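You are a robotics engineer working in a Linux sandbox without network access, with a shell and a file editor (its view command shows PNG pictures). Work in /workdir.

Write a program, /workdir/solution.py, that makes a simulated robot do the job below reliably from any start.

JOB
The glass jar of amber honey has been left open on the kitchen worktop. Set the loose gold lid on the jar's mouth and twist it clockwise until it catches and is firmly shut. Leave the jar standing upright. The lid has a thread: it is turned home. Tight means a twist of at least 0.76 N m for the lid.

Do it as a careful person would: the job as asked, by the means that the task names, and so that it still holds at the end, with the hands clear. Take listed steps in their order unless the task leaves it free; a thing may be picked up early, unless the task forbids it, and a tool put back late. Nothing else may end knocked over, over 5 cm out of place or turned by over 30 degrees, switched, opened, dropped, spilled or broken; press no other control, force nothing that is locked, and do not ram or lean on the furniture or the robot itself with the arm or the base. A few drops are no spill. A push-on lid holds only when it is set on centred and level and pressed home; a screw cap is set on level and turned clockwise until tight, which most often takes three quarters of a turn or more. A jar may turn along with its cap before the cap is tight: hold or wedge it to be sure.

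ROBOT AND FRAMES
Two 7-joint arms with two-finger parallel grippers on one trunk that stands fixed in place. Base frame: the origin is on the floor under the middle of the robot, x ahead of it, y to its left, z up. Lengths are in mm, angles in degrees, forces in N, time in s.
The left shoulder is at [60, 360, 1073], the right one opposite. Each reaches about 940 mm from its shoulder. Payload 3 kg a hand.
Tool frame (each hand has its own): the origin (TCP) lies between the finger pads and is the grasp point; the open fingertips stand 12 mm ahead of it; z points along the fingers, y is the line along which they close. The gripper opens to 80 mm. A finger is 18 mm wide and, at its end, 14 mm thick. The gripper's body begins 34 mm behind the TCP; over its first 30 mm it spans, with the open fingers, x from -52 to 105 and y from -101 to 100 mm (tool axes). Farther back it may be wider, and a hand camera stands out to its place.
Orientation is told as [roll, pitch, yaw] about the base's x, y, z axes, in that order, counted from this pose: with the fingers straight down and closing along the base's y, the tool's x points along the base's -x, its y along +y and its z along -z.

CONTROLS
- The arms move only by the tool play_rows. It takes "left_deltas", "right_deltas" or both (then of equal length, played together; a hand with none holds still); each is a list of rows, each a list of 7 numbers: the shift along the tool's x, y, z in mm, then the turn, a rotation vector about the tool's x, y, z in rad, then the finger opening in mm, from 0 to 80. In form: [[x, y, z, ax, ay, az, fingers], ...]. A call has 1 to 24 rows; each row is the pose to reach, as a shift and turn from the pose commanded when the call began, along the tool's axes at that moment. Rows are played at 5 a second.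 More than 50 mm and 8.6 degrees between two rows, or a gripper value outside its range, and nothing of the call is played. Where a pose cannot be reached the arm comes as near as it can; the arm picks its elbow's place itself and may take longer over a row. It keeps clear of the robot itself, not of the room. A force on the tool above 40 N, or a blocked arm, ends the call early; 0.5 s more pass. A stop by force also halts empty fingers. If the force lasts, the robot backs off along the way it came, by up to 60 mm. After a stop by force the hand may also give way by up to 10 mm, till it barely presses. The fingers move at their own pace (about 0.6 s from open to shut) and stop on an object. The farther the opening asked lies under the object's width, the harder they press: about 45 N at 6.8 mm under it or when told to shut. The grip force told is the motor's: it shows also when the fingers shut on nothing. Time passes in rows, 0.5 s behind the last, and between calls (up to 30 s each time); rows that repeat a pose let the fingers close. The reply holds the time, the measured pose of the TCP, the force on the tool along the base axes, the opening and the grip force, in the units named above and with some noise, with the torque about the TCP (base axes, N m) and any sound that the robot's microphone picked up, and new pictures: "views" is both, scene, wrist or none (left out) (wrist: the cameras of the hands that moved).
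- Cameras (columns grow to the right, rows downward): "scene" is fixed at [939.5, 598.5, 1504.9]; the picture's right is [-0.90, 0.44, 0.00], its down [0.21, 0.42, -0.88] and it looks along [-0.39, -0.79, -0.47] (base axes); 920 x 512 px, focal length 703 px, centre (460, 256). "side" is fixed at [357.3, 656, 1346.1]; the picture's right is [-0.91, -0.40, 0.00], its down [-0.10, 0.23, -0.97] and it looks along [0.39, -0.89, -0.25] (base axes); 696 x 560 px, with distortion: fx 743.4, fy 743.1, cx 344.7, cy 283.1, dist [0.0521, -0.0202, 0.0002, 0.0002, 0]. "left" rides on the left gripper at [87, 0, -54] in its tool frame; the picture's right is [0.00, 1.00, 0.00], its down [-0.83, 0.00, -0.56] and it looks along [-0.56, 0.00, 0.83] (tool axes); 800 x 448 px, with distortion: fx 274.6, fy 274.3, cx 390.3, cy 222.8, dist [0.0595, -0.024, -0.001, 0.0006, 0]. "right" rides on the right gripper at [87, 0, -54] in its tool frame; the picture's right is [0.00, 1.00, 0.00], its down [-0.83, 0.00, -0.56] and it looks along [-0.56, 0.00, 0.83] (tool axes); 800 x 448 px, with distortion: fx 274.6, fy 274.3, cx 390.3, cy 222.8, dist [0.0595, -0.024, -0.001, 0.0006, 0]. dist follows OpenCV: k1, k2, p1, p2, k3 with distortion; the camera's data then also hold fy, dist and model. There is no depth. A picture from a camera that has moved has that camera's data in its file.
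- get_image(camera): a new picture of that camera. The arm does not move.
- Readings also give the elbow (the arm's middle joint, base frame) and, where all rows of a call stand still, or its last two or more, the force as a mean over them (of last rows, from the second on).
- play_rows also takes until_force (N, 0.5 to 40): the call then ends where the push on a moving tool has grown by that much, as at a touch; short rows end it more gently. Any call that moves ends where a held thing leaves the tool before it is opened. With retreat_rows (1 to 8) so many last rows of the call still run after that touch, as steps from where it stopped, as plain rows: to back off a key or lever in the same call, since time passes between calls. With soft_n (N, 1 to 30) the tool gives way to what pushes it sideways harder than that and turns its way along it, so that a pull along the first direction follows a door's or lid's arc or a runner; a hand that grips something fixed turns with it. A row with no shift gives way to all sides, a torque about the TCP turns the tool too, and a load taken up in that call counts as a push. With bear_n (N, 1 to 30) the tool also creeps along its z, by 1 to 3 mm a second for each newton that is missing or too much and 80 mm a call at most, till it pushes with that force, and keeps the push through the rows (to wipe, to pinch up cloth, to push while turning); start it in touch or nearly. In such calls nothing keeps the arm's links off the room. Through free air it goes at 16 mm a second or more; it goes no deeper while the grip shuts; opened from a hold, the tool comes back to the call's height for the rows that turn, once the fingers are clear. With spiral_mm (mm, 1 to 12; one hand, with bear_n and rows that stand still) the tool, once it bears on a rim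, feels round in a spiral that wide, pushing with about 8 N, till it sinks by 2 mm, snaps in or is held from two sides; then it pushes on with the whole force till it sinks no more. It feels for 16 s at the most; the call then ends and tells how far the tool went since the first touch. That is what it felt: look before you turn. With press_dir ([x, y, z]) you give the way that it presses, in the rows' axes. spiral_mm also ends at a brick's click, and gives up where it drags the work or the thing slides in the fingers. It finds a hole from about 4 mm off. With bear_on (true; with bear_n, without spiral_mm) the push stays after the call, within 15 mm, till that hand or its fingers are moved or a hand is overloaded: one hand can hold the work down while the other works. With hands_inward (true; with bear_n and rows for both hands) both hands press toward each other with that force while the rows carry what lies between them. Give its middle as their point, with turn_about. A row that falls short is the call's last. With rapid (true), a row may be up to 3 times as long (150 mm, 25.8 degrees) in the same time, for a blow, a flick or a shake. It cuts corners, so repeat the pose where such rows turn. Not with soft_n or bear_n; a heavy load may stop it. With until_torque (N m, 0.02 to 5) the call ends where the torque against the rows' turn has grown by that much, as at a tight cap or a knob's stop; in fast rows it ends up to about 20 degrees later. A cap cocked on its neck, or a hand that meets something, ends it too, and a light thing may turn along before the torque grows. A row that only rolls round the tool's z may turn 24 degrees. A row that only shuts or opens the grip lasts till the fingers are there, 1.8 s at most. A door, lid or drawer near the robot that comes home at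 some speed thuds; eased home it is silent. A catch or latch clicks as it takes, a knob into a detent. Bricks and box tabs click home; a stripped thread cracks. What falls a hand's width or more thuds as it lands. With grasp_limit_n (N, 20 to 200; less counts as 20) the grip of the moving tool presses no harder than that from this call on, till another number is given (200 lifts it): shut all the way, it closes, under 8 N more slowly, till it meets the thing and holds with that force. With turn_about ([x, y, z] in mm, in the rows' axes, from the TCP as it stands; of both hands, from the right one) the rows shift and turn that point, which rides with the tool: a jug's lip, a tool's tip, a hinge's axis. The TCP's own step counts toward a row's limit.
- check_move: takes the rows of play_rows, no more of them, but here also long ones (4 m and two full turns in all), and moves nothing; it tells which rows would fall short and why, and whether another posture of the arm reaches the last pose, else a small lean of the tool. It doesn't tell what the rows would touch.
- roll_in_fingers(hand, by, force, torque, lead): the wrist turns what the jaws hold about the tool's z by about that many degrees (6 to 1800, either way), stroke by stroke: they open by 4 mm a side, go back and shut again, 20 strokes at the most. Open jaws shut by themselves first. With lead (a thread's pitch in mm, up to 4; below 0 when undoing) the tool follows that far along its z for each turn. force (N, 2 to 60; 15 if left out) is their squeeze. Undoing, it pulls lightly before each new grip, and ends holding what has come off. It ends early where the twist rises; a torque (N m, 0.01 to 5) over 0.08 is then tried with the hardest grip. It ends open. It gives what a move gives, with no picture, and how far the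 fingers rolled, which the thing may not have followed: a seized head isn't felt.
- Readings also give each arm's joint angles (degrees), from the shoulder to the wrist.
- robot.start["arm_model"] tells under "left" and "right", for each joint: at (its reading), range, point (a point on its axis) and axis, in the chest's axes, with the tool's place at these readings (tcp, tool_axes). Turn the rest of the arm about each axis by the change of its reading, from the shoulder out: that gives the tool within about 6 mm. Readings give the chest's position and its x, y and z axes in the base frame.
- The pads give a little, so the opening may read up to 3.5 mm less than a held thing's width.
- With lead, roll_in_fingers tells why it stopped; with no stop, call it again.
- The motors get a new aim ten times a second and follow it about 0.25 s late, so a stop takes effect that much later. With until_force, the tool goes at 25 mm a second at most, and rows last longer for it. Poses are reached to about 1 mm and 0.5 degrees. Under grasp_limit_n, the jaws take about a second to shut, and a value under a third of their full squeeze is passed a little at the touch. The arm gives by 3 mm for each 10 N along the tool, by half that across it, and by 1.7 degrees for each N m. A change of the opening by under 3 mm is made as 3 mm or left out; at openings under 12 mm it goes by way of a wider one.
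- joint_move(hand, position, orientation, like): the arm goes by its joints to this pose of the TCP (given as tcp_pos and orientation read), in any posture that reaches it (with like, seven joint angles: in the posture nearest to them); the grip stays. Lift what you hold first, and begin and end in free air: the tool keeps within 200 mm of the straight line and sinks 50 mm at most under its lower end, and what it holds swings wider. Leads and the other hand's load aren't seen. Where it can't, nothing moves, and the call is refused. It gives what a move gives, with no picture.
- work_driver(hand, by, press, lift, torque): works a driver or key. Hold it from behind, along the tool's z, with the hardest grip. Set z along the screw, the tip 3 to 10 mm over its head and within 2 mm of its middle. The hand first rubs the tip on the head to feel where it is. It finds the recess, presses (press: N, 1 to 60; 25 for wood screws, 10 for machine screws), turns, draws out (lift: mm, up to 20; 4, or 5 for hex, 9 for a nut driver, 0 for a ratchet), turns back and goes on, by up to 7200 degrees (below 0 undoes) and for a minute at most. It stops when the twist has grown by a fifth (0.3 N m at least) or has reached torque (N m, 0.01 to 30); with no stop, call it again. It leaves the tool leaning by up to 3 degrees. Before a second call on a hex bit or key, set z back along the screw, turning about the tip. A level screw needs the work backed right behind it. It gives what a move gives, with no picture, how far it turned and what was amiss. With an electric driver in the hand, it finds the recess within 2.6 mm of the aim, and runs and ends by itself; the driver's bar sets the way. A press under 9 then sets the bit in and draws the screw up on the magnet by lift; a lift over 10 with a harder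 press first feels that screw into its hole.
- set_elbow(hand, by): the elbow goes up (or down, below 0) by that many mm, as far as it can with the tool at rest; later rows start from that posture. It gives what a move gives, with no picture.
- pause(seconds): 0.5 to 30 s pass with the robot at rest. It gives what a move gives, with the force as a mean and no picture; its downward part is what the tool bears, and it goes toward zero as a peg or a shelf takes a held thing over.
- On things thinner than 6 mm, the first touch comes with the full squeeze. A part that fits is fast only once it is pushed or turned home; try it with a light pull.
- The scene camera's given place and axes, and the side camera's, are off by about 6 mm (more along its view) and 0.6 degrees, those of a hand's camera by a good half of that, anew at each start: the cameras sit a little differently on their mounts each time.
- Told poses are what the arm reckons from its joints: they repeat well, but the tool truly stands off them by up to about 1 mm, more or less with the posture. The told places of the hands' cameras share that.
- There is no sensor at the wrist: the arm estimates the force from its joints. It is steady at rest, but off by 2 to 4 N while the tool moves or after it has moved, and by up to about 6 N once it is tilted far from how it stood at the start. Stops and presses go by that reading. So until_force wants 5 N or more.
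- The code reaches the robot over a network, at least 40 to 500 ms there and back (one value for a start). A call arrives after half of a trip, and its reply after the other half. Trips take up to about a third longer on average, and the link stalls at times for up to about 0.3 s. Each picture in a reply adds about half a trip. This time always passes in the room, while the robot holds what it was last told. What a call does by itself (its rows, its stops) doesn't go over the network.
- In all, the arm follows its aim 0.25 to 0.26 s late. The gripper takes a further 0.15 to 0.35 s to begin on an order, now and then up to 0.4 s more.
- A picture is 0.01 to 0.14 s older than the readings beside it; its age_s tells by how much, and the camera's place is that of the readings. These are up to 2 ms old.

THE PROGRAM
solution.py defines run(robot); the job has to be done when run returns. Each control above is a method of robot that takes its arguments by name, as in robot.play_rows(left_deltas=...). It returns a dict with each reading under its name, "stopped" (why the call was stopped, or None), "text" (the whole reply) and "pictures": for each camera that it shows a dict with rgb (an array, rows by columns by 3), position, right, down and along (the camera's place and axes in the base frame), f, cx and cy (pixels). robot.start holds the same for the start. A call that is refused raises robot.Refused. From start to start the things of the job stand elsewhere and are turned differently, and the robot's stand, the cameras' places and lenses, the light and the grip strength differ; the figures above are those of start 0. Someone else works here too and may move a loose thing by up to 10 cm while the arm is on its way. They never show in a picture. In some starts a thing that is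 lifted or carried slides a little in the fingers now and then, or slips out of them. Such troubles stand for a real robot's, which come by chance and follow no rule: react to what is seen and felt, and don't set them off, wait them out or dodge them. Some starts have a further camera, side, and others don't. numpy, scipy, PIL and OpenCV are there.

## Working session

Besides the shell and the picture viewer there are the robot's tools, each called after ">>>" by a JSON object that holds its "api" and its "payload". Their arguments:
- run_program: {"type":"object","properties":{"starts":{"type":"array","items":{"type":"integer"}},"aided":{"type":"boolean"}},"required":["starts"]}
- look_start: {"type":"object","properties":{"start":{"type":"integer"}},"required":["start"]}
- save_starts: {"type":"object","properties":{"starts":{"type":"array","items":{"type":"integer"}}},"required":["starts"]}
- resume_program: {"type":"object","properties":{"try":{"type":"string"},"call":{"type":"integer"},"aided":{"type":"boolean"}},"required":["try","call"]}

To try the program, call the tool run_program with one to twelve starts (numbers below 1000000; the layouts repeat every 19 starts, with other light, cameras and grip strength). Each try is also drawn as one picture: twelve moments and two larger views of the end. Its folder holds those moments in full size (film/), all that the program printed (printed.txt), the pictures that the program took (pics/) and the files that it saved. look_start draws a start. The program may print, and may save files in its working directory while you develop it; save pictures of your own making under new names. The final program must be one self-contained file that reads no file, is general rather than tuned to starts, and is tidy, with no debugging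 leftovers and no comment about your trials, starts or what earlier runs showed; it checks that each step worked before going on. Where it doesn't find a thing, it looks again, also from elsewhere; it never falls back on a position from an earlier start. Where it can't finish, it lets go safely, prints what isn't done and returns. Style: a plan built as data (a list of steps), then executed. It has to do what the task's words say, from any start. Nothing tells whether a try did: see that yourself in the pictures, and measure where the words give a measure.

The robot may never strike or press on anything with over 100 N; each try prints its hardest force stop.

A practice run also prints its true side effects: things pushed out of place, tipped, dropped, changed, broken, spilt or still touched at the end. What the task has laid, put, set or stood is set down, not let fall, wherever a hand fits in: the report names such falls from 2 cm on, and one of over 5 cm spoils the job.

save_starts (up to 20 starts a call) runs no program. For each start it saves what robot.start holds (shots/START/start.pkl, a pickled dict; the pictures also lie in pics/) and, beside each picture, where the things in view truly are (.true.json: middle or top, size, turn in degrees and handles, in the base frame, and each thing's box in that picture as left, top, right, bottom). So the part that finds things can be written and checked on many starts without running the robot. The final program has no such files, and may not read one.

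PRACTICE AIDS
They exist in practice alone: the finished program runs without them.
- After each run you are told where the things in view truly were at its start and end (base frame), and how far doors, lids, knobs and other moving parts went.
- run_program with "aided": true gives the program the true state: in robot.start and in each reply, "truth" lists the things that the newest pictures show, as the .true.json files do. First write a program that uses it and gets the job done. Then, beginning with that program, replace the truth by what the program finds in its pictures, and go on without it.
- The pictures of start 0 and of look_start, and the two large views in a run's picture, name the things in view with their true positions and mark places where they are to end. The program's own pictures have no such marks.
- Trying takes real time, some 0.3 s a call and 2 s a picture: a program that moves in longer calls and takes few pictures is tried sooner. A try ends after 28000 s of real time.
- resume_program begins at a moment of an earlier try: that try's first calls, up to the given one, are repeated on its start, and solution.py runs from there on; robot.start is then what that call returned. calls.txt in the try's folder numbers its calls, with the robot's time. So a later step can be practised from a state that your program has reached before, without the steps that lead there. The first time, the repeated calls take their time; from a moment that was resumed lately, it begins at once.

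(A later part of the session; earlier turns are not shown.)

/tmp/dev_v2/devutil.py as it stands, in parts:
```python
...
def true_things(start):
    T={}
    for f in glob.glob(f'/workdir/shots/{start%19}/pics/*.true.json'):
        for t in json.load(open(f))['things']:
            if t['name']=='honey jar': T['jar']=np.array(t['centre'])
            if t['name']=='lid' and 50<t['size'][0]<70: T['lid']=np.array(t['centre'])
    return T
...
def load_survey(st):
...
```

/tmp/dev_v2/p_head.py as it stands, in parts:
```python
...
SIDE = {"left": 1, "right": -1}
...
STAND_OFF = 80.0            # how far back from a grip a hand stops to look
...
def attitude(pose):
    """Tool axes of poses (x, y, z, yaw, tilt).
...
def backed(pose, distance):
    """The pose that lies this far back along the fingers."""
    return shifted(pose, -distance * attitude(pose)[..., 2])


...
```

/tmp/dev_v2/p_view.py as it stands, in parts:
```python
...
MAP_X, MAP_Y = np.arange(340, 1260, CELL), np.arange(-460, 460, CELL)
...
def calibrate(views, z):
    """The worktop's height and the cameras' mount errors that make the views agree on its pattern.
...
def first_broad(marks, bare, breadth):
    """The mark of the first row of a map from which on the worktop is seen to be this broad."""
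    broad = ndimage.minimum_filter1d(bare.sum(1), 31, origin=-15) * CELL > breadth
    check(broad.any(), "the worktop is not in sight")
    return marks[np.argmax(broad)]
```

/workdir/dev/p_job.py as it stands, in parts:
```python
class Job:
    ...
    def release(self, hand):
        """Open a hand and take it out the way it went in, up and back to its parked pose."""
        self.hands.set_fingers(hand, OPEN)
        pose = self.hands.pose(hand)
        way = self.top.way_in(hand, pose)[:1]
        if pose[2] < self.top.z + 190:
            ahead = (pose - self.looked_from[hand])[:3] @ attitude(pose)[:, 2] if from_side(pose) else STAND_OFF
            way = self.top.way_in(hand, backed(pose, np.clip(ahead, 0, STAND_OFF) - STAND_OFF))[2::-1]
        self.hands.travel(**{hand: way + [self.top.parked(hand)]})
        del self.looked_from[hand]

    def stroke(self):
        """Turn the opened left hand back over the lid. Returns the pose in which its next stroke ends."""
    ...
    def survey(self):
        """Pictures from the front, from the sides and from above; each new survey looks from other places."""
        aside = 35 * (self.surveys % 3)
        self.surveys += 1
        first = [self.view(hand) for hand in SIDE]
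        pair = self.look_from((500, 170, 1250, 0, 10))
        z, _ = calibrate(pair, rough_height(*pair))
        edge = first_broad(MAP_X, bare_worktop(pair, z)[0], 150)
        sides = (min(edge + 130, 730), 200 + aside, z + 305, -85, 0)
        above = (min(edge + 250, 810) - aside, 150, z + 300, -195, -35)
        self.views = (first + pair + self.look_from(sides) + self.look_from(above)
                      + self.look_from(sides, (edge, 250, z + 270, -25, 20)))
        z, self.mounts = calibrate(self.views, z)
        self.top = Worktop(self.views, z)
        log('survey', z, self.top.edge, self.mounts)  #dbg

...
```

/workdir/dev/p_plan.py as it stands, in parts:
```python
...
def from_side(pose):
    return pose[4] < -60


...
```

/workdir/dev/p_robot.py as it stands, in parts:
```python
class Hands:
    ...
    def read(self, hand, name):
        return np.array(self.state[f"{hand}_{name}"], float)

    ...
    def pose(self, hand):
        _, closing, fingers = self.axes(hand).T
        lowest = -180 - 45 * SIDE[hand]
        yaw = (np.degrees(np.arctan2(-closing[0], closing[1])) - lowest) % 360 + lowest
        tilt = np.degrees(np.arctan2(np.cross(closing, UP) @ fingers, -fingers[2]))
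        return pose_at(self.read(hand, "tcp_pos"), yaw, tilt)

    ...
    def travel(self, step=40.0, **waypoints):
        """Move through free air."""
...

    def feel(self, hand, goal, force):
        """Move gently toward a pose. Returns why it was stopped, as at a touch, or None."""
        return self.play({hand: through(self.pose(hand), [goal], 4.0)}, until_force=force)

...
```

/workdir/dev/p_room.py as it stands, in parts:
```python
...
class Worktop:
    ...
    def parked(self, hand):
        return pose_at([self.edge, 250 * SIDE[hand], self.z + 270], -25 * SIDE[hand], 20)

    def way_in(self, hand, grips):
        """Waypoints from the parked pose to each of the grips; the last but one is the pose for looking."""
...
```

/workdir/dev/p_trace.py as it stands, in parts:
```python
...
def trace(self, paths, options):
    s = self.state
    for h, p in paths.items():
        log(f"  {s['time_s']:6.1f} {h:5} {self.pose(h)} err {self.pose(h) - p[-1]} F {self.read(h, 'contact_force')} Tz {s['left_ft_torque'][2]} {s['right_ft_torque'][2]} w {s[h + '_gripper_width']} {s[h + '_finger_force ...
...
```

```bash
cd /workdir/dev; cat p_plan.py p_room.py
```

```text
# Things as balls: x, y, z from the foot, and radius.
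JAR_BALLS = np.array([(0, 0, 25, 40), (0, 0, 55, 40), (0, 0, 85, 33)], float)
LID_BALLS = np.array([(0, 0, -12, 38)], float)
NOTHING = np.zeros((0, 4))
MARGINS = (10.0, 3.0)       # kept from other things: a wide one where that can be had
NECK_FLOOR, LID_FLOOR = RIM_HEIGHT - 13, 3.0        # how near to a thing's foot the fingertips come
CARRY = 18.0 * UP           # low, but the jar cannot drag while its neck is still between the fingers

Carry = namedtuple("Carry", "hand grip route")
Layout = namedtuple("Layout", "lid_carry jar_carry hold pick")


def standing(balls, foot):
    return balls + np.r_[foot, 0]


def top_grips(foot, floor, yaws, tilts):
    """Grips from above on a round thing, with the fingertips' lowest corner `floor` over its foot."""
    angles = np.array(list(itertools.product(yaws, tilts)), float)
    tilt = np.radians(angles[:, 1:])
    return np.c_[foot + (floor + 12 * np.cos(tilt) + 9 * np.abs(np.sin(tilt))) * UP, angles]


def side_grip(foot, yaw):
    """The grip that holds the jar's body from the side, with the camera up."""
    return backed(pose_at(foot + 50 * UP, yaw, -82), 5)


def from_side(pose):
    return pose[4] < -60


def twist_grip(foot, yaw):
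    """The grip on the lid as it sits on the jar."""
    return top_grips(foot, NECK_FLOOR, [yaw], [TWIST_TILT])[0]


def perch_grip(lid, yaw):
    """The grip on the lid as it lies loose on the jar."""
    return top_grips(lid, LID_FLOOR, [yaw + 25], [TWIST_TILT])[0]


def way_across(pick, jar, hold):
    """Waypoints that take a picked lid up, beside the jar, away from the holding hand, and over the mouth."""
    lifted = shifted(pick, (RIM_HEIGHT + 12) * UP)
    over = lifted.copy()
    over[..., :2], over[..., 3] = jar[:2], hold[3] + 25
    return [lifted, shifted(over, 60 * attitude(hold)[:, 2] * [1, 1, 0]), over]


def lid_pick(top, lid, jar, hold):
    """The left hand's best grip on the lying lid while the right hand holds the jar, and the room it has."""
    grips = top_grips(lid, LID_FLOOR, range(-180, 61, 15), (TWIST_TILT, 30))
    others = np.r_[standing(JAR_BALLS, jar), balls_and_reach("right", hold)[0]]
    room = top.room_along("left", top.way_in("left", grips) + way_across(grips, jar, hold)[:2], others)
    best = np.argmax(np.minimum(room, 20) - 0.5 * grips[:, 4] - 0.03 * np.abs(grips[:, 3] - hold[3] - 25))
    return grips[best], room[best]


def carries(top, foot, floor, spot, other, balls):
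    """Ways to take a thing to a spot, low over the worktop and round the thing `other` with its balls."""
    aside = unit(np.cross(spot - foot, UP))
    for swerve in (0, 40, -40, 80, -80, 120, -120):
        route = [CARRY, (spot - foot) / 2 + swerve * aside + CARRY, spot - foot + CARRY]
        feet = foot + np.concatenate([np.linspace(a, b, 12) for a, b in zip(route, route[1:])])
        gaps = np.minimum(np.linalg.norm(feet - other, axis=1) - 65, top.clearance(feet + floor / 2 * UP) - 35)
        if gaps.min() >= min(15, gaps[0] - 1) and feet[:, 0].min() >= min(top.edge + 50, foot[0]):
            break
    else:
        return []
    choices = []
    for hand, idle in itertools.permutations(SIDE):
        grips = top_grips(foot, floor, -SIDE[hand] * np.arange(-60, 181, 15), range(-40, 61, 10))
        way = top.way_in(hand, grips) + [shifted(grips, shift) for shift in route]
        way += top.way_in(hand, shifted(grips, spot - foot))[::-1]
        room = top.room_along(hand, way, np.r_[standing(balls, other), balls_and_reach(idle, top.parked(idle))[0]])
        choices += [(0.008 * grip[4] ** 2 + 0.05 * abs(grip[3]) - min(free, 30), Carry(hand, grip, route))
                    for grip, free in zip(grips, room) if free > 0]
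    return [carry for _, carry in sorted(choices, key=lambda choice: choice[0])[:3]]


def jar_layouts(top, jar, lid, lid_carry):
    """Places for the jar where both hands can work on it, best first, each with the grips that it takes."""
    spots = [np.array([top.edge + x, y, top.z]) for x in (70, 100, 130) for y in range(-100, 141, 30)]
    choices = []
    for spot, yaw in itertools.product([jar] * int(jar[1] > -110) + spots, (-105, -95, -85, -75)):
        hold = side_grip(spot, yaw)
        room = min(top.room_along("right", top.way_in("right", hold), standing(LID_BALLS, lid)),
                   top.room_along("left", [twist_grip(spot, yaw + angle) for angle in STROKE], NOTHING),
                   np.linalg.norm(spot - lid) - 90)
        if room > 0:
            pick, pick_room = lid_pick(top, lid, spot, hold)
            trouble = 0.2 * abs(yaw + 90) + (0 if spot is jar else 12 + 0.02 * np.linalg.norm(spot - jar))
            choices += [(trouble - min(room, pick_room, 20), spot, hold, pick)] * int(pick_room > 0)
    for _, spot, hold, pick in sorted(choices, key=lambda choice: choice[0])[:12]:
        for carry in [None] if spot is jar else carries(top, jar, NECK_FLOOR, spot, lid, LID_BALLS):
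            yield Layout(lid_carry, carry, hold, pick)


def layouts(top, jar, lid):
    """Ways to lay out the work: first with the lid where it lies, then with it brought to the left front."""
    yield from jar_layouts(top, jar, lid, None)
    for x, y in itertools.product((80, 130), (120, 60, 180)):
        spot = np.array([top.edge + x, y, top.z])
        for carry in carries(top, lid, LID_FLOOR, spot, jar, JAR_BALLS)[:2]:
            yield from jar_layouts(top, jar, spot, carry)


# The open hand and its wrist as balls: x, y, z in the tool's axes, and radius.
HAND_BALLS = np.array([(0, side * y, z, r) for side in (-1, 1)
                       for y, z, r in [(47, 2, 12), (58, -18, 14), (40, -58, 25), (80, -58, 25), (40, -88, 25),
                                       (80, -88, 25), (55, -140, 35)]]
                      + [(0, 0, -58, 25), (-36, 0, -62, 22), (93, 0, -66, 21), (50, 0, -88, 25), (0, 0, -135, 50),
                         (0, 0, -207, 62)], float)
WRIST_BACK, WRIST_OFFSET, ARM_LENGTH = 207.0, 88.0, 717.0
VOXEL = 4 * CELL


def balls_and_reach(hand, poses):
    """Balls that cover a hand and its forearm's end in these poses, and how much reach the arm has to spare."""
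    axes = attitude(poses)
    fingers = axes[..., 2]
    wrist = poses[..., :3] - WRIST_BACK * fingers
    shoulder = np.array([60.0, 360.0 * SIDE[hand], 1073.0])
    inward = unit(np.cross(fingers, np.cross(shoulder - wrist, fingers)))
    forearm = wrist + WRIST_OFFSET * inward
    centres = np.concatenate([poses[..., None, :3] + HAND_BALLS[:, :3] @ np.swapaxes(axes, -1, -2),
                              forearm[..., None, :]], -2)
    radii = np.broadcast_to(np.r_[HAND_BALLS[:, 3], 62][:, None], (*centres.shape[:-1], 1))
    return np.concatenate([centres, radii], -1), ARM_LENGTH - np.linalg.norm(forearm - shoulder, axis=-1)


class Worktop:
    """The worktop's height, its front edge and its colour, and the room that the things on it leave free."""

    def __init__(self, views, z):
        seen = bare_worktop(views, z)
        bare = np.sum(seen, 0) >= 3
        self.z, self.edge = z, first_broad(MAP_X, bare, 150) + 7
        end = first_broad(MAP_Y, np.sum(seen, 0).T >= 4, 180)
        self.area = (MAP_X[:, None] > self.edge) & (MAP_Y > end) & ndimage.binary_dilation(bare, iterations=25)
        self.white = {}
        for hand in SIDE:
            colours = np.concatenate([sample(view.log, view.project(plane(z)))[cells]
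                                      for view, cells in zip(views, seen) if view.hand == hand])
            self.white[hand] = np.median(colours - colours.mean(1, keepdims=True), 0)

        # Space is solid unless the worktop was seen through it, or it lies well away from any thing's foot.
        self.voxels = np.stack(np.meshgrid(MAP_X[::4], MAP_Y[::4], z + np.arange(4, 500, VOXEL), indexing="ij"), -1)
        feet = ~bare & (MAP_X[:, None] > self.edge + 60) & (MAP_Y > end + 40)
        near = ndimage.distance_transform_edt(~ndimage.binary_opening(feet, iterations=4)) * CELL < 40
        self.solid = near[::4, ::4, None] & (self.voxels[..., 2] < z + 250)
        for view, cells in zip(views, seen):
            rays = self.voxels[self.solid] - view.place
            ends = view.place[:2] + rays[:, :2] * (z - view.place[2]) / np.minimum(rays[:, 2:], -1)
            self.solid[self.solid] = ~ndimage.map_coordinates(cells, (ends - self.voxels[0, 0, 0, :2]).T / CELL, order=0)
        self.distance, self.margin = None, 0.0

    def leave_out(self, feet):
        """Take the things of the job out of the map: they move, and are reckoned with one by one."""
        for foot in feet:
            self.solid[np.linalg.norm(self.voxels[:, :, 0, :2] - foot[:2], axis=-1) < 50] = False
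        pieces, _ = ndimage.label(self.solid)
        self.solid &= np.isin(pieces, pieces[..., :6])
        # Wall cupboards hang over the back of a worktop.
        cupboard = (self.voxels[..., 0] > self.edge + 230) & (self.voxels[..., 2] > self.z + 480)
        self.distance = ndimage.distance_transform_edt(~(self.solid | cupboard)) * VOXEL

    def clearance(self, points):
        cells = np.moveaxis(points - self.voxels[0, 0, 0], -1, 0) / VOXEL
        return ndimage.map_coordinates(self.distance, cells, order=1, mode="nearest") - self.margin

    def room(self, hand, poses, others):
        """For each pose, the least of its clearances, also from the balls `others`, and of its spare reach."""
        balls, reach = balls_and_reach(hand, poses)
        apart = np.linalg.norm(balls[..., None, :3] - others[:, :3], axis=-1) - others[:, 3]
        free = np.minimum(self.clearance(balls[..., :3]), apart.min(-1, initial=np.inf)) - balls[..., 3]
        aloft = (balls[..., 2] - balls[..., 3]).min(-1) > self.z
        return np.where(aloft, np.minimum(free.min(-1), reach - self.margin), -np.inf)

    def parked(self, hand):
        return pose_at([self.edge, 250 * SIDE[hand], self.z + 270], -25 * SIDE[hand], 20)

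    def way_in(self, hand, grips):
        """Waypoints from the parked pose to each of the grips; the last but one is the pose for looking."""
        look = backed(grips, STAND_OFF)
        above = shifted(look, np.maximum(self.z + 200 - look[..., 2:3], 0) * UP)
        gate = above.copy()
        gate[..., :3] = self.parked(hand)[:3]
        gate[..., 1] = SIDE[hand] * np.clip(SIDE[hand] * above[..., 1], 100, 250)
        return [gate, above, look, grips]

    def room_along(self, hand, waypoints, others):
        waypoints = np.broadcast_arrays(*waypoints)
        return np.min([self.room(hand, np.linspace(a, b, 4), others) for a, b in zip(waypoints, waypoints[1:])], (0, 1))
```

```bash
cd /workdir/dev; cat t9.py; cat lib.py | head -30; cat devutil.py; cat kin.py; ls cache | head -50; cat p_trace.py; cat x_fault.py; cat build.sh xbuild.sh
```

```text
for f in ('p_head.py','p_view.py','p_fit.py','p_room.py','p_plan.py','devutil.py'): exec(open(f).read())
np.set_printoptions(precision=0)
out=[]
for st in range(19):
    V,W=load_top(st); T=true_things(st); z=W.z
    jar=np.r_[T['jar'][:2],z]; lid=np.r_[T['lid'][:2],z]; W.leave_out([jar,lid]); W.margin=10
    t=time.time(); L=next(layouts(W,jar,lid),None)
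    if L is None: print(st,'NONE'); continue
    spot=jar+(L.jar_carry.route[-1] if L.jar_carry else 0); spot[2]=z
    others = np.r_[standing(JAR_BALLS, spot), balls_and_reach("right", L.hold)[0]]
    r1=W.room_along("left", W.way_in("left", L.pick) + way_across(L.pick, spot, L.hold)[:2], others)
    r2=W.room_along("right", W.way_in("right", L.hold), standing(LID_BALLS, lid))
    r3=W.room_along(L.jar_carry.hand, W.way_in(L.jar_carry.hand, L.jar_carry.grip), NOTHING) if L.jar_carry else 0
    print(st,W.edge,'jar',jar[:2],'lid',lid[:2],'hold',L.hold,'pick',L.pick[3:],'carry',L.jar_carry and (L.jar_carry.hand,L.jar_carry.grip[3:],L.jar_carry.route[1]),np.array([r1,r2,r3]),round(time.time()-t,1))
    hm=(W.solid*(W.voxels[...,2]-z))[...,:32].max(2)
    a=cv2.applyColorMap(cv2.resize(hm.astype(np.uint8),(345,345),interpolation=cv2.INTER_NEAREST),cv2.COLORMAP_JET)[::-1,::-1].copy()
    px=lambda p:(int((460-p[1])*3/8),int((1260-p[0])*3/8))
    for h,g,c in [('right',L.hold,(0,255,0)),('left',L.pick,(0,255,255))]+([(L.jar_carry.hand,L.jar_carry.grip,(255,0,255))] if L.jar_carry else []):
        for b in balls_and_reach(h,g)[0]: cv2.circle(a,px(b),int(b[3]*3/8),c,1)
    for p in (jar,lid,spot): cv2.circle(a,px(p),12,(255,255,255),2)
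    cv2.putText(a,str(st),(5,335),0,0.7,(255,255,255),2); out.append(a)
cv2.imwrite('a.png',tile(out,5))
for _f in ['p_head.py','p_view.py','p_fit.py','p_room.py','p_plan.py','devutil.py']: exec(open('/workdir/dev/'+_f).read())
def note(*a): pass
def notes(run):
    N=pickle.load(open(f'/workdir/runs/{run}/notes.pkl','rb'))
    for n in N:
        p=dict(n['picture']); p['rgb']=cv2.imdecode(p['rgb'],1)
        v=View(n['hand'],p,n['mount']); v.set_white(n['white']); n['view']=v
        t=n['truth'].get(n['name']); n['true']=np.r_[t['centre'][:2],t['foot_top_z'][0]] if t else None
    return N
import json,glob,pickle,time,os,sys
np.set_printoptions(precision=2, suppress=True, linewidth=200)
def loadpic(path):
    c=json.load(open(path.replace('.png','.json')))
    for k in ('position','right','down','along'): c[k]=np.array(c[k])
    c['rgb']=cv2.imread(path)[:,:,::-1].copy(); return c
def wrist_files(run):
    return [f for f in sorted(glob.glob(f'/workdir/runs/{run}/pics/*.png')) if f.endswith(('left.png','right.png'))]
def hand_of(f): return 'left' if f.endswith('left.png') else 'right'
def true_things(start):
    T={}
    for f in glob.glob(f'/workdir/shots/{start%19}/pics/*.true.json'):
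        for t in json.load(open(f))['things']:
            if t['name']=='honey jar': T['jar']=np.array(t['centre'])
            if t['name']=='lid' and 50<t['size'][0]<70: T['lid']=np.array(t['centre'])
    return T
def white_of(v,z=910):
    px=v.project(plane(z,5)[20:70,15:75]); s=sample(v.log,px)[px[...,0]>=0]
    s=s[abs(s[:,1]-s[:,2]-0.15)<0.15]
    return np.median(s-s.mean(1,keepdims=True),0).astype(np.float32)
def draw(v,shape,foot,axes=np.eye(3),size=300,im=None):
    e=np.concatenate([outline(v,p,foot,axes)[0][0] for p in shape.parts]); px=v.project(e); px=px[px[:,0]>=0]
    if not len(px): return np.zeros((size,size,3),np.uint8)
    c=(px.max(0)+px.min(0))/2; s=size/(np.ptp(px,axis=0).max()*1.5+10)
    M=np.array([[s,0,size/2-s*c[0]],[0,s,size/2-s*c[1]]])
    im=cv2.warpAffine(v.picture['rgb'][:,:,::-1],M,(size,size),flags=cv2.INTER_CUBIC)
    for p in px[::2]*s+M[:,2]: cv2.circle(im,tuple(np.round(p).astype(int)),1,(0,255,0),-1)
    return im
def tile(ims,cols):
    ims=list(ims)
    while len(ims)%cols: ims.append(np.zeros_like(ims[0]))
    return np.vstack([np.hstack(ims[k:k+cols]) for k in range(0,len(ims),cols)])
def survey_run(st): return f'008_start{st}' if st<10 else f'009_start{st}'
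def load_survey(st):
    run=survey_run(st); V=[View(hand_of(f),loadpic(f),np.zeros(6)) for f in wrist_files(run)]
    c=f'/workdir/dev/cache/{st}.pkl'
    if not os.path.exists(c):
        z,m=calibrate(V,905); seen=bare_worktop(V,z)
        pickle.dump((z,m,[(v.place,v.axes) for v in V],seen),open(c,'wb'))
    z,m,P,seen=pickle.load(open(c,'rb'))
    for v,(p,a) in zip(V,P): v.place,v.axes=p,a
    return V,z,m,seen
def load_top(st):
    V,z,m,seen=load_survey(st); c=f'/workdir/dev/cache/top{st}.pkl'
    if not os.path.exists(c):
        W=Worktop(V,z); d=dict(W.__dict__); d['voxels']=None; pickle.dump(d,open(c,'wb'))
    W=Worktop.__new__(Worktop); W.__dict__.update(pickle.load(open(c,'rb')))
    W.voxels=np.stack(np.meshgrid(MAP_X[::4], MAP_Y[::4], z + np.arange(4, 500, VOXEL), indexing="ij"), -1)
    for v in V: v.set_white(W.white[v.hand])
    return V,W
class Kin:
    def __init__(s, start, h):
        m = start['arm_model'][h]; C = np.array(start['chest axes'], float).T; c = np.array(start['chest position'], float)
        s.q0 = np.radians(m['at']); s.lim = np.radians(m['range'])
        s.pt = np.array(m['point']) @ C.T + c; s.ax = np.array(m['axis']) @ C.T; s.ax /= np.linalg.norm(s.ax, axis=1)[:, None]
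        s.tcp = C @ np.array(m['tcp']) + c; s.Q = C @ np.array(m['tool_axes']).T
    def fk(s, q):
        R = np.eye(3); t = np.zeros(3); P = []; A = []
        for i in range(7):
            p = R @ s.pt[i] + t; a = R @ s.ax[i]; P.append(p); A.append(a)
            M = cv2.Rodrigues(a * (q[i] - s.q0[i]))[0]
            R = M @ R; t = M @ (t - p) + p
        return R @ s.tcp + t, R @ s.Q, np.array(P), np.array(A)
    def ik(s, p, Q, q, n=60, margin=np.radians(3)):
        q = np.array(q, float)
        for _ in range(n):
            x, R, P, A = s.fk(q)
            e = np.r_[(p - x) / 300, cv2.Rodrigues(Q @ R.T)[0].ravel()]
            if np.linalg.norm(e) < 1e-3: return q
            J = np.vstack([np.cross(A, x - P).T / 300, A.T])
            dq = J.T @ np.linalg.solve(J @ J.T + 1e-3 * np.eye(6), e)
            q = np.clip(q + dq * min(1, 0.4 / abs(dq).max()), s.lim[:, 0] + margin, s.lim[:, 1] - margin)
        return None
def side(az, pitch):
    "fingers toward azimuth az, camera up, pitched down"
    return tool(az - 180, -(90 - pitch))
0.pkl
1.pkl
10.pkl
11.pkl
12.pkl
13.pkl
14.pkl
15.pkl
16.pkl
17.pkl
18.pkl
2.pkl
3.pkl
4.pkl
5.pkl
6.pkl
7.pkl
8.pkl
9.pkl
top0.pkl
top1.pkl
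top10.pkl
top11.pkl
top12.pkl
top13.pkl
top14.pkl
top15.pkl
top16.pkl
top17.pkl
top18.pkl
top2.pkl
top3.pkl
top4.pkl
top5.pkl
top6.pkl
top7.pkl
top8.pkl
top9.pkl


import pickle
np.set_printoptions(precision=1, suppress=True, linewidth=220)
TRUTH, LOG, NOTES = {}, open('trace.txt', 'w'), []
def log(*a): print(*a, file=LOG, flush=True)
class Spy:
    def __init__(s, robot): s.robot, s.start, s.Refused = robot, robot.start, robot.Refused; s.see(robot.start)
    def see(s, rep):
        for t in rep.get('truth', []):
            if t['name'] == 'honey jar': TRUTH['jar'] = t
            if t['name'] == 'lid' and 'size' in t and 50 < max(t['size'][:2]) < 70: TRUTH['lid'] = t
        rest = [l for l in rep.get('text', '').split('\n') if l and not l.startswith(('time_s', 'left_', 'right_', 'chest', 'head pan', 'every row', 'stopped in')) and 'joints allow a turn' not in l and 'taken' not in l and 'so far' not in l]
        if rest and rep is not s.start: log('   TEXT', str(rest)[:400])
        return rep
    def __getattr__(s, name): return lambda **k: s.see(getattr(s.robot, name)(**k))
def trace(self, paths, options):
    s = self.state
    for h, p in paths.items():
        log(f"  {s['time_s']:6.1f} {h:5} {self.pose(h)} err {self.pose(h) - p[-1]} F {self.read(h, 'contact_force')} Tz {s['left_ft_torque'][2]} {s['right_ft_torque'][2]} w {s[h + '_gripper_width']} {s[h + '_finger_force']} E {np.round(self.read(h, 'elbow')).astype(int)} J {np.round(self.read(h, 'joint angles')).astype(int)} {(s['stopped'] or '')[:90]}")
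def note(job, tag, view, shape, seen, *more):
    name = 'lid' if shape is LID else 'jar'; t = TRUTH.get(name); err = None
    if seen is None: return log('  SEE', tag, name, 'nothing')
    if t: err = seen.foot - np.r_[t['centre'][:2], t['foot_top_z'][0]]
    rel = seen.foot - job.jar if job and job.jar is not None else ''
    log('  SEE', tag, shape.name[:5], seen.foot, 'sure', round(float(seen.share), 2), 'err', err, 'tilt', t and t.get('tilt'), 'yaw', t and t.get('yaw'), 'jaryaw', TRUTH.get('jar', {}).get('yaw'), 'axis', np.degrees(seen.axis[:2]), 'rel', rel, *[np.round(m, 2) for m in more])
    if view is not None:
        NOTES.append(dict(tag=tag, name=name, shape=shape.name, hand=view.hand, picture={**view.picture, 'rgb': cv2.imencode('.png', view.picture['rgb'])[1]}, mount=job.mounts[view.hand], white=job.top.white[view.hand], foot=seen.foot, axis=seen.axis, sure=seen.share, truth=dict(TRUTH), jar=job.jar, z=job.top.z, left=job.hands.pose('left')))
        pickle.dump(NOTES, open('notes.pkl', 'wb'))

_run = run
def swap(name, f):
    i = [s.name for s in PLAN].index(name); old = PLAN[i].action
    PLAN[i] = PLAN[i]._replace(action=lambda job: f(job, old)); return i
def run(robot):
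    key = [round(t['centre'][0]) for t in robot.start['truth'] if t['name'] == 'honey jar'][0]
    n = Counter()
    def once(k): n[k] += 1; return n[k] == 1
    if key in (705, 823):   # lid put in the right hand's corridor first
        def f(job, old):
            if once('a'):
                job.top.margin = 10
                spot = np.array([job.top.edge + 121, -29, job.top.z]) if key == 705 else np.array([job.top.edge + 161, -74, job.top.z])
                job.bring(carries(job.top, job.lid, LID_FLOOR, spot, job.jar, JAR_BALLS)[0], LID, job.lid, LID_GRIP)
                raise Setback('injected lid move')
            old(job)
        swap('choose where to work', f)
    if key in (600, 626):
        def f(job, old):
            old(job)
            if once('b'): job.jar = job.jar + ([2.2, 2.2, 0] if key == 600 else [-1, -5, 0])
        swap('hold the jar', f)
    if key == 726:
        def f(job, old):
            if once('c'):
                end = job.stroke(); job.grip('left', LID_GRIP); job.hands.press("left", through(job.hands.pose("left"), [end], angle=4.0), 6, until_torque=0.4)
                raise Setback('injected')
            old(job)
        i = swap('turn the lid until it catches', f); PLAN[i] = PLAN[i]._replace(fallback=START)
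    if key == 798:
        def f(job, old):
            if once('d'):
                pick = job.layout.pick; off = job.close_in("left", LID, job.lid, pick); job.move_in("left", shifted(pick, off)); job.grip("left", LID_GRIP)
                job.hands.travel(left=[shifted(pick, 108 * UP)]); job.hands.set_fingers('left', OPEN); raise Setback('injected drop')
            old(job)
        swap('bring the lid over the jar', f)
    if key == 757:
        def f(job, old):
            old(job)
            n['e'] += 1
            if n['e'] == 1: job.jar = job.jar + [-30, -40, 0]
            if n['e'] == 2: job.lid = job.lid + [-20, 25, 0]
        swap('find the jar and the lid', f)
    _run(robot)
cd /workdir/dev; cat p_head.py p_view.py p_fit.py p_room.py p_plan.py p_robot.py p_trace.py p_job.py > ../solution.py; python3 -m pyflakes ../solution.py 2>/dev/null; python3 -m py_compile ../solution.py
#!/bin/sh
cd /workdir/dev; cat p_head.py p_view.py p_fit.py p_room.py p_plan.py p_robot.py p_trace.py p_job.py $1 > ../solution.py
```

View /workdir/start0/pics/000_scene.png

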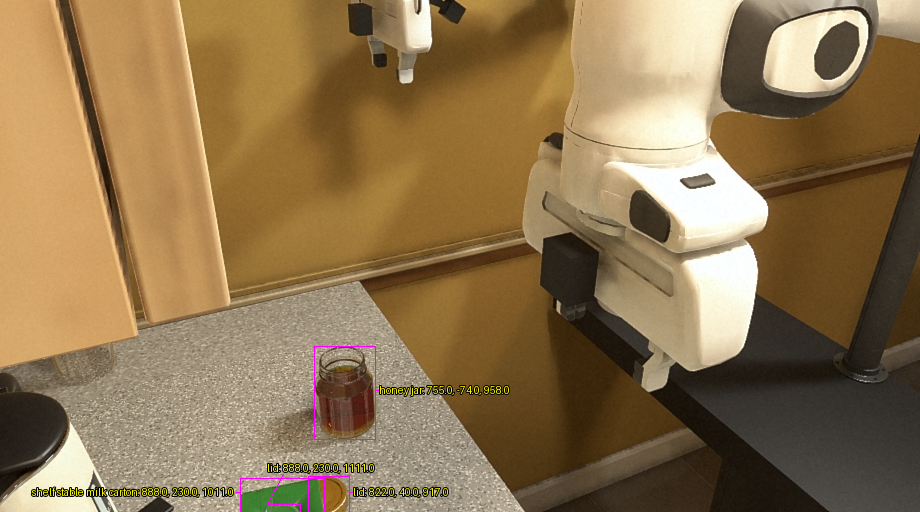

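```bash
cd /workdir/dev; cat p_view.py; cat > t26.py <<'E'
exec(open('lib.py').read())
for st in range(19):
    V,z,m,seen=load_survey(st)
    s=np.sum(seen,0)
    print(st, true_things(st)['jar'], 'edge',first_broad(MAP_X,s>=3,150),'end',[first_broad(MAP_Y, s.T>=k,180) for k in (1,2,3,4)], MAP_Y[0])
E
python3 t26.py
```

```text
class View:
    """A hand camera's picture, with its mount's error (shift, turn; camera axes) taken out."""

    def __init__(self, hand, picture, mount):
        self.hand, self.picture = hand, picture
        self.told = np.array([picture[k] for k in ("right", "down", "along")], float).T
        self.matrix = np.array([[picture["f"], 0, picture["cx"]],
                                [0, picture.get("fy", picture["f"]), picture["cy"]], [0, 0, 1.0]])
        self.dist = np.array(picture.get("dist", np.zeros(5)), float)
        self.log = np.log(picture["rgb"].astype(np.float32) + 6)
        self.set_mount(mount)

    def set_mount(self, mount):
        self.place = self.picture["position"] + self.told @ mount[:3]
        self.axes = self.told @ turn(np.radians(mount[3:]))

    def set_white(self, white):
        """Maps of how gold, amber, warm and dark each pixel is; `white` is the worktop's colour."""
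        soft = cv2.GaussianBlur(self.log, (0, 0), 0.6) - white
        red, yellow = soft[..., 0] - soft[..., 1], soft[..., 1] - soft[..., 2]
        gold = yellow - 1.5 * np.maximum(red - 0.35, 0) + 3 * np.minimum(red + 0.05, 0)
        self.tint = {"gold": np.clip(gold, 0, 0.8), "amber": np.clip(red - 0.3 * yellow, 0, 0.5),
                     "warm": np.clip(red + yellow, 0, 0.6), "dark": -0.6 * soft.mean(2)}

    def pixel_size(self, point):
        """The width of a pixel at a point, in mm."""
        return np.linalg.norm(point - self.place) / self.matrix[0, 0]

    def project(self, points):
        """Pixels of points; -1 for those outside the picture."""
        local = (points - self.place) @ self.axes
        depth = np.maximum(local[..., 2], 1e-3)
        x, y = np.clip(local[..., 0] / depth, -9, 9), np.clip(local[..., 1] / depth, -9, 9)
        k1, k2, p1, p2, k3 = self.dist
        r2 = x * x + y * y
        gain = 1 + r2 * (k1 + r2 * (k2 + r2 * k3))
        u = self.matrix[0, 0] * (x * gain + 2 * p1 * x * y + p2 * (r2 + 2 * x * x)) + self.matrix[0, 2]
        v = self.matrix[1, 1] * (y * gain + p1 * (r2 + 2 * y * y) + 2 * p2 * x * y) + self.matrix[1, 2]
        rows, columns = self.log.shape[:2]
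        inside = (local[..., 2] > 5) & (r2 < 2.6) & (u > 1) & (u < columns - 2) & (v > 1) & (v < rows - 2)
        return np.where(inside[..., None], np.stack([u, v], -1), -1).astype(np.float32)


def sample(image, pixels):
    return cv2.remap(image, pixels, None, cv2.INTER_LINEAR, borderMode=cv2.BORDER_CONSTANT)


CELL = 2.0
MAP_X, MAP_Y = np.arange(340, 1260, CELL), np.arange(-460, 460, CELL)


def plane(z, every=1):
    x, y = np.meshgrid(MAP_X[::every], MAP_Y[::every], indexing="ij")
    return np.stack([x, y, np.full_like(x, z)], -1)


def grain(view, z):
    """The fine pattern that a view shows on the level plane at z, as a map; 0 where unseen."""
    pixels = view.project(plane(z))
    grey = sample(view.log.mean(2), pixels)
    band = cv2.GaussianBlur(grey, (0, 0), 0.8) - cv2.GaussianBlur(grey, (0, 0), 2.2)
    band /= np.sqrt(cv2.GaussianBlur(band * band, (0, 0), 2.0) + 1e-5)
    return band * ndimage.minimum_filter(pixels[..., 0] >= 0, 5)


def same_spots(first, second, reach, half=11, pitch=24):
    """Places (x, y) in two grain maps that show the same spot."""
    found, edge = [], half + reach
    for i, j in itertools.product(*(range(edge, n - edge, pitch) for n in first.shape)):
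        patch = first[i - half:i + half + 1, j - half:j + half + 1]
        if not patch.all() or not second[i, j]:
            continue
        score = cv2.matchTemplate(second[i - edge:i + edge + 1, j - edge:j + edge + 1], patch, cv2.TM_CCOEFF_NORMED)
        a, b = np.unravel_index(score.argmax(), score.shape)
        if score[a, b] < 0.6 or min(a, b) == 0 or max(a, b) == 2 * reach or (score > 0.7 * score[a, b]).sum() > 12:
            continue
        fine = [0.5 * (s[0] - s[2]) / (s[0] - 2 * s[1] + s[2]) for s in (score[a - 1:a + 2, b], score[a, b - 1:b + 2])]
        here = np.array([MAP_X[i], MAP_Y[j]])
        found.append([here, here + CELL * (np.array([a, b]) + fine - reach)])
    return np.array(found).reshape(-1, 2, 2)


def rough_height(first, second):
    """Height of the level surface on which two views agree most."""
    heights = np.arange(780.0, 1050.0, 15.0)
    counts = [len(same_spots(grain(first, z), grain(second, z), 6, pitch=36)) for z in heights]
    return heights[np.argmax(ndimage.gaussian_filter1d(np.array(counts, float), 0.7))]


def calibrate(views, z):
    """The worktop's height and the cameras' mount errors that make the views agree on its pattern.

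    Unknowns: the height, six numbers for each mount, and six more for each view's own small error.
    """
    spread = np.r_[50.0, np.tile([3, 3, 3, 0.4, 0.4, 0.4], 2), np.tile([0.5, 0.5, 0.5, 0.06, 0.06, 0.06], len(views))]
    columns = [np.r_[0, 1 + 6 * (view.hand == "right") + np.arange(6), 13 + 6 * k + np.arange(6)]
               for k, view in enumerate(views)]
    guess = np.zeros(len(spread))

    def landing(k, rays, own):
        """Where rays of view k meet the worktop, for the unknowns `own` of that view."""
        views[k].set_mount(own[1:7] + own[7:])
        rays = rays @ views[k].axes.T
        return (views[k].place[:2] + rays[:, :2] * (z + own[0] - views[k].place[2]) / rays[:, 2:]).ravel()

    for reach in (10, 3):
        height = z + guess[0]
        maps = [grain(view, height) for view in views]
        pairs = []
        for pair in itertools.combinations(range(len(views)), 2):
            spots = same_spots(maps[pair[0]], maps[pair[1]], reach)
            spots = np.concatenate([spots, np.full((len(spots), 2, 1), height)], 2)
            pairs.append([(k, (spots[:, n] - views[k].place) @ views[k].axes) for n, k in enumerate(pair)])
        for _ in range(4):
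            normal, pull = np.diag(spread ** -2), -guess / spread ** 2
            for pair in pairs:
                gap, slope = 0, np.zeros((2 * len(pair[0][1]), len(guess)))
                for sign, (k, rays) in zip((1, -1), pair):
                    own = guess[columns[k]]
                    here = landing(k, rays, own)
                    gap = gap + sign * here
                    slope[:, columns[k]] += sign * np.array([landing(k, rays, own + d) - here
                                                             for d in 0.01 * np.eye(13)]).T / 0.01
                weight = 1 / (1 + (gap / 1.5) ** 2)
                normal, pull = normal + slope.T @ (slope * weight[:, None]), pull - slope.T @ (gap * weight)
            guess = guess + np.linalg.solve(normal, pull)
        for k, view in enumerate(views):
            view.set_mount(guess[columns[k]][1:7] + guess[columns[k]][7:])
    return z + guess[0], {"left": guess[1:7], "right": guess[7:13]}


def bare_worktop(views, z):
    """For each view, the map cells where it sees the worktop itself, as another view from well apart does."""
    maps = [grain(view, z) for view in views]
    seen = [np.zeros(m.shape, bool) for m in maps]
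    for i, j in itertools.combinations(range(len(views)), 2):
        if np.linalg.norm(views[i].place - views[j].place) > 150:
            agree = cv2.GaussianBlur(maps[i] * maps[j], (0, 0), 4.0) > 0.45
            agree = ndimage.binary_opening(agree, np.ones((3, 3)), iterations=3)
            seen[i] |= agree
            seen[j] |= agree
    return seen


def first_broad(marks, bare, breadth):
    """The mark of the first row of a map from which on the worktop is seen to be this broad."""
    broad = ndimage.minimum_filter1d(bare.sum(1), 31, origin=-15) * CELL > breadth
    check(broad.any(), "the worktop is not in sight")
    return marks[np.argmax(broad)]
0 [755. -74. 958.] edge 618.0 end [np.float64(-460.0), np.float64(-460.0), np.float64(-416.0), np.float64(-414.0)] -460.0
1 [726. -59. 958.] edge 568.0 end [np.float64(-426.0), np.float64(-426.0), np.float64(-420.0), np.float64(-416.0)] -460.0
2 [ 799. -131.  958.] edge 568.0 end [np.float64(-460.0), np.float64(-460.0), np.float64(-460.0), np.float64(-460.0)] -460.0
3 [803. 113. 958.] edge 514.0 end [np.float64(-422.0), np.float64(-422.0), np.float64(-416.0), np.float64(-410.0)] -460.0
4 [806.  76. 958.] edge 568.0 end [np.float64(-418.0), np.float64(-418.0), np.float64(-412.0), np.float64(-412.0)] -460.0
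5 [600. -65. 958.] edge 470.0 end [np.float64(-412.0), np.float64(-412.0), np.float64(-410.0), np.float64(-408.0)] -460.0
6 [823.  55. 958.] edge 566.0 end [np.float64(-420.0), np.float64(-420.0), np.float64(-414.0), np.float64(-412.0)] -460.0
7 [ 705. -181.  958.] edge 568.0 end [np.float64(-420.0), np.float64(-420.0), np.float64(-416.0), np.float64(-414.0)] -460.0
8 [791.  65. 958.] edge 518.0 end [np.float64(-412.0), np.float64(-412.0), np.float64(-410.0), np.float64(-410.0)] -460.0
9 [798. -79. 958.] edge 618.0 end [np.float64(-414.0), np.float64(-414.0), np.float64(-410.0), np.float64(-408.0)] -460.0
10 [757. -52. 958.] edge 568.0 end [np.float64(-460.0), np.float64(-460.0), np.float64(-418.0), np.float64(-416.0)] -460.0
11 [ 835. -115.  958.] edge 568.0 end [np.float64(-460.0), np.float64(-460.0), np.float64(-460.0), np.float64(-460.0)] -460.0
12 [843. -86. 958.] edge 618.0 end [np.float64(-426.0), np.float64(-426.0), np.float64(-416.0), np.float64(-414.0)] -460.0
13 [ 748. -163.  958.] edge 516.0 end [np.float64(-460.0), np.float64(-460.0), np.float64(-430.0), np.float64(-416.0)] -460.0
14 [755.  -7. 958.] edge 468.0 end [np.float64(-418.0), np.float64(-418.0), np.float64(-410.0), np.float64(-408.0)] -460.0
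15 [ 881. -119.  958.] edge 568.0 end [np.float64(-460.0), np.float64(-460.0), np.float64(-436.0), np.float64(-424.0)] -460.0
16 [ 851. -103.  958.] edge 568.0 end [np.float64(-422.0), np.float64(-422.0), np.float64(-414.0), np.float64(-412.0)] -460.0
17 [ 801. -155.  958.] edge 618.0 end [np.float64(-420.0), np.float64(-420.0), np.float64(-412.0), np.float64(-412.0)] -460.0
18 [ 626. -100.  958.] edge 468.0 end [np.float64(-460.0), np.float64(-460.0), np.float64(-412.0), np.float64(-410.0)] -460.0
```

```bash
cd /workdir; for r in runs/019_* runs/020_* runs/021_*; do echo -n "$r "; grep -A3 '== hold the jar' $r/trace.txt | grep right | head -1 | cut -c1-60 | tr '\n' ' '; grep -c leant $r/trace.txt; done; grep -l leant runs/*/trace.txt runs/*/printed.txt 2>/dev/null
```

```text
runs/019_start15     59.6 right [ 644.1 -154.3 1143.4  -84.9  -82.1] err [-68 0
runs/019_start16    163.6 right [ 643.1 -152.9 1144.7  -84.6  -82. ] err [-69 0
runs/019_start17    100.0 right [ 675.8 -184.4 1134.   -84.8  -82.2] err [-26 0
runs/019_start18     62.6 right [ 505.4 -182.8 1157.2  -94.9  -82.2] err [-62 0
runs/019_start2     62.4 right [ 630.5 -184.2 1144.2  -84.8  -82.1] err [-53 0
runs/019_start7     65.5 right [ 604.9 -183.9 1156.3  -95.   -81.9] err [-62 0
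runs/020_start100     39.3 right [ 475.2 -146.7 1179.7 -105.1  -81.9] err [-10 0
runs/020_start101     59.7 right [ 607.3 -184.4 1154.1  -95.   -81.7] err [-60 0
runs/020_start102     61.1 right [ 606.5 -183.7 1155.1  -95.   -82.3] err [-61 0
runs/020_start103    111.6 right [ 548.  -124.1 1162.4  -94.9  -82. ] err [-91 0
runs/020_start104     60.5 right [ 645.4 -153.6 1155.5  -95.   -82.2] err [-42 0
runs/020_start105     62.4 right [ 605.8 -183.4 1158.2  -95.   -82. ] err [-61 0
runs/020_start106     58.3 right [ 643.  -154.1 1144.2  -84.9  -82.1] err [-69 0
runs/020_start107     63.4 right [ 676.7 -184.4 1132.7  -84.7  -81.8] err [-25 0
runs/020_start108     59.0 right [ 553.7 -183.7 1163.7  -94.8  -82. ] err [-92 0
runs/020_start109     59.6 right [ 505.3 -153.5 1165.2  -95.   -82.1] err [-92 0
runs/020_start110     58.6 right [ 644.  -154.1 1145.6  -85.1  -81.8] err [-68 0
runs/020_start111     62.1 right [ 645.8 -153.7 1143.9  -85.2  -82. ] err [-68 0
runs/021_start1     38.9 right [ 638.5 -143.9 1151.8  -84.5  -82. ] err [-95 0
runs/021_start10    101.9 right [ 606.  -183.5 1155.8  -95.   -81.8] err [-61 18
runs/021_start18     96.5 right [ 475.3 -181.  1180.2 -105.1  -81.7] err [-10 0
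runs/021_start5     37.9 right [ 477.3 -147.3 1179.6 -105.1  -81.9] err [-10 0
runs/021_start6    136.8 right [ 642.9  -81.2 1145.2  -84.9  -82.1] err [-69 0
runs/021_start7    202.2 right [ 604.  -183.6 1155.5  -94.8  -81.9] err [-61 0
runs/021_start9     60.4 right [ 645.  -153.4 1158.9  -94.8  -82.2] err [-42 0
runs/012_start7/trace.txt
runs/021_start10/trace.txt
runs/022_start10/trace.txt
```

```bash
cd /workdir/dev; python3 - <<'E'
import re
s=open('p_robot.py').read()
s=s.replace('''    def feel(self, hand, goal, force):''','''    def tuck_elbow(self, hand):
        """An elbow creeps outward from move to move: bring it back in line, with the hand where it is."""
        joints = self.read(hand, "joint angles")
        if joints[2] > 8:
            with contextlib.suppress(self.robot.Refused):
                self.state.update(self.robot.joint_move(
                    hand=hand, position=self.state[hand + "_tcp_pos"], orientation=self.state[hand + "_orientation"],
                    like=(joints + joints[2] * np.array([1, 0, -1, 0, 0, 0, 0])).tolist()))
                trace(self, {hand: [self.pose(hand)]}, {})  #dbg

    def feel(self, hand, goal, force):''')
open('p_robot.py','w').write(s)
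s=open('p_job.py').read()
old=s[s.index('        way = self.top.way_in(hand, pose)[:1]'):s.index('        del self.looked_from[hand]')]
new='''        ahead = (pose - self.looked_from[hand])[:3] @ attitude(pose)[:, 2] if from_side(pose) else STAND_OFF
        back = np.clip(ahead, 0, STAND_OFF) * (pose[2] < self.top.z + 190)
        way = self.top.way_in(hand, backed(pose, back - STAND_OFF))[2::-1]
        self.hands.travel(**{hand: way + [self.top.parked(hand)]})
        self.hands.tuck_elbow(hand)
'''
s=s.replace(old,new)
s=s.replace('''        z, self.mounts = calibrate(self.views, z)
''','''        for hand in SIDE:
            self.hands.tuck_elbow(hand)
        z, self.mounts = calibrate(self.views, z)
''')
open('p_job.py','w').write(s)
s=open('p_plan.py').read()
s=s.replace('''            choices += [(trouble - min(room, pick_room, 20), spot, hold, pick)]''','''            trouble += 0.2 * max(0, -70 - spot[1])      # the holding arm stands out toward the side wall
            choices += [(trouble - min(room, pick_room, 20), spot, hold, pick)]''')
open('p_plan.py','w').write(s)
E
python3 t9.py; ./xbuild.sh x_fault.py
```

```text
0 625.0 jar [755. -74.] lid [822.  40.] hold [695. -75. 962. -95. -82.] pick [-15.  22.] carry ('right', array([ 0., 10.]), array([-30.,   2.,  18.])) [ 16. 105.  48.] 1.6
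1 575.0 jar [726. -59.] lid [730. 106.] hold [726. -64. 960. -85. -82.] pick [-15.  22.] carry None [24. 45.  0.] 1.3
2 575.0 jar [ 799. -131.] lid [730.  71.] hold [645. -75. 960. -95. -82.] pick [ 0. 22.] carry ('right', array([ 0., 10.]), array([-77.,  30.,  18.])) [ 21. 115.  29.] 1.4
3 521.0 jar [803. 113.] lid [680. 140.] hold [651. -45. 961. -95. -82.] pick [ 0. 22.] carry ('left', array([45., 30.]), array([-76., -76.,  18.])) [ 24. 100.   9.] 1.9
4 575.0 jar [806.  76.] lid [688.  40.] hold [705. -75. 961. -85. -82.] pick [-60.  22.] carry ('right', array([15., 40.]), array([-18., -96.,  18.])) [24. 29. 35.] 0.9
5 477.0 jar [600. -65.] lid [499.  40.] hold [ 599.  -70.  961. -105.  -82.] pick [-75.  22.] carry None [24. 21.  0.] 0.8
6 573.0 jar [823.  55.] lid [730.  -2.] hold [643. -75. 961. -95. -82.] pick [-90.  22.] carry ('right', array([15., 40.]), array([ -22., -161.,   18.])) [20. 56. 35.] 1.1
7 575.0 jar [ 705. -181.] lid [768.  40.] hold [645. -75. 960. -95. -82.] pick [-30.  22.] carry ('right', array([0., 0.]), array([-30.,  56.,  18.])) [ 18. 103.  60.] 1.9
8 525.0 jar [791.  65.] lid [570.  40.] hold [625. -75. 959. -95. -82.] pick [-75.  22.] carry ('right', array([30., 30.]), array([-83., -68.,  18.])) [24. 34. 35.] 0.9
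9 625.0 jar [798. -79.] lid [662.  40.] hold [695. -75. 962. -95. -82.] pick [-75.  22.] carry ('right', array([ 0., 20.]), array([-52.,   4.,  18.])) [24. 45. 58.] 0.7
10 575.0 jar [757. -52.] lid [786.  40.] hold [ 644.  -75.  960. -105.  -82.] pick [-15.  22.] carry ('right', array([ 0., 10.]), array([-56.,  -9.,  18.])) [ 20. 120.  38.] 2.0
11 575.0 jar [ 835. -115.] lid [730. 125.] hold [705. -75. 960. -85. -82.] pick [-15.  22.] carry ('right', array([ 0., 20.]), array([-65.,  22.,  18.])) [20. 58. 37.] 1.4
12 625.0 jar [843. -86.] lid [849.  40.] hold [695. -75. 961. -95. -82.] pick [-15.  30.] carry ('right', array([ 0., 30.]), array([-74.,   8.,  18.])) [ 17. 121.  48.] 1.7
13 523.0 jar [ 748. -163.] lid [680.  90.] hold [653. -75. 962. -95. -82.] pick [-15.  22.] carry ('right', array([ 0., 20.]), array([-48.,  46.,  18.])) [24. 89. 67.] 1.5
14 475.0 jar [755.  -7.] lid [571.  40.] hold [605. -75. 960. -95. -82.] pick [-75.  22.] carry ('left', array([ 0., 20.]), array([-75., -32.,  18.])) [24. 43. 31.] 0.9
15 575.0 jar [ 881. -119.] lid [730.  86.] hold [705. -75. 960. -85. -82.] pick [-15.  22.] carry ('right', array([ 0., 40.]), array([-88.,  24.,  18.])) [23. 64. 42.] 1.6
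16 575.0 jar [ 851. -103.] lid [730. 143.] hold [705. -75. 960. -85. -82.] pick [ 0. 22.] carry ('right', array([ 0., 30.]), array([-73.,  16.,  18.])) [24. 60. 47.] 1.8
17 625.0 jar [ 801. -155.] lid [861.  40.] hold [695. -75. 962. -95. -82.] pick [-15.  30.] carry ('right', array([ 0., 10.]), array([-53.,  42.,  18.])) [ 10. 129.  33.] 1.8
18 475.0 jar [ 626. -100.] lid [531.  40.] hold [575. -75. 961. -95. -82.] pick [-75.  22.] carry ('right', array([0., 0.]), array([-26.,  15.,  18.])) [24. 37. 41.] 0.9
```

>>> {"api": "run_program", "payload": {"starts": [10], "aided": true}}

```text
start 10: the program ran to its end; ended at 301 s after 158 calls; force stops 0; side effects: none; picture: runs/023_start10/film.png
truly, at the start (base frame, mm): honey jar middle [757.0, -52.0, 958.0], turned 19.0 degrees; lid middle [838.0, 230.0, 1111.0], turned -100.0 degrees; shelf stable milk carton middle [838.0, 230.0, 1011.0], turned -100.0 degrees; lid middle [786.0, 40.0, 917.0], turned 90.0 degrees
truly, at the end (base frame, mm): honey jar middle [647.0, -68.0, 958.0], turned 9.0 degrees; lid middle [647.0, -68.0, 1003.0], turned 120.0 degrees; lid middle [838.0, 230.0, 1111.0], turned -100.0 degrees; shelf stable milk carton middle [838.0, 230.0, 1011.0], turned -100.0 degrees; wall cupboard light button middle [933.0, 400.0, 1406.0], slid to -0.0 (shut 0.0, open 2.0)
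truly, parts that move: wall cupboard light button slides from 0 (shut) to 2 (open) mm: -0 at the start, -0 to -0 on the way, -0 at the end; kettle lid turns from 0 (shut) to 82 (open) degrees: -0 at the start, -0 to -0 on the way, -0 at the end; kettle switch turns from 0 (shut) to 14 (open) degrees: 0 at the start, 0 to 0 on the way, 0 at the end
Could not bring the jar within reach of both hands: the jar is not where it should be.
Could not bring the lid over the jar: the lid has been moved.
The jar stands upright, and its lid is shut with a twist of 1.36 N m.
```

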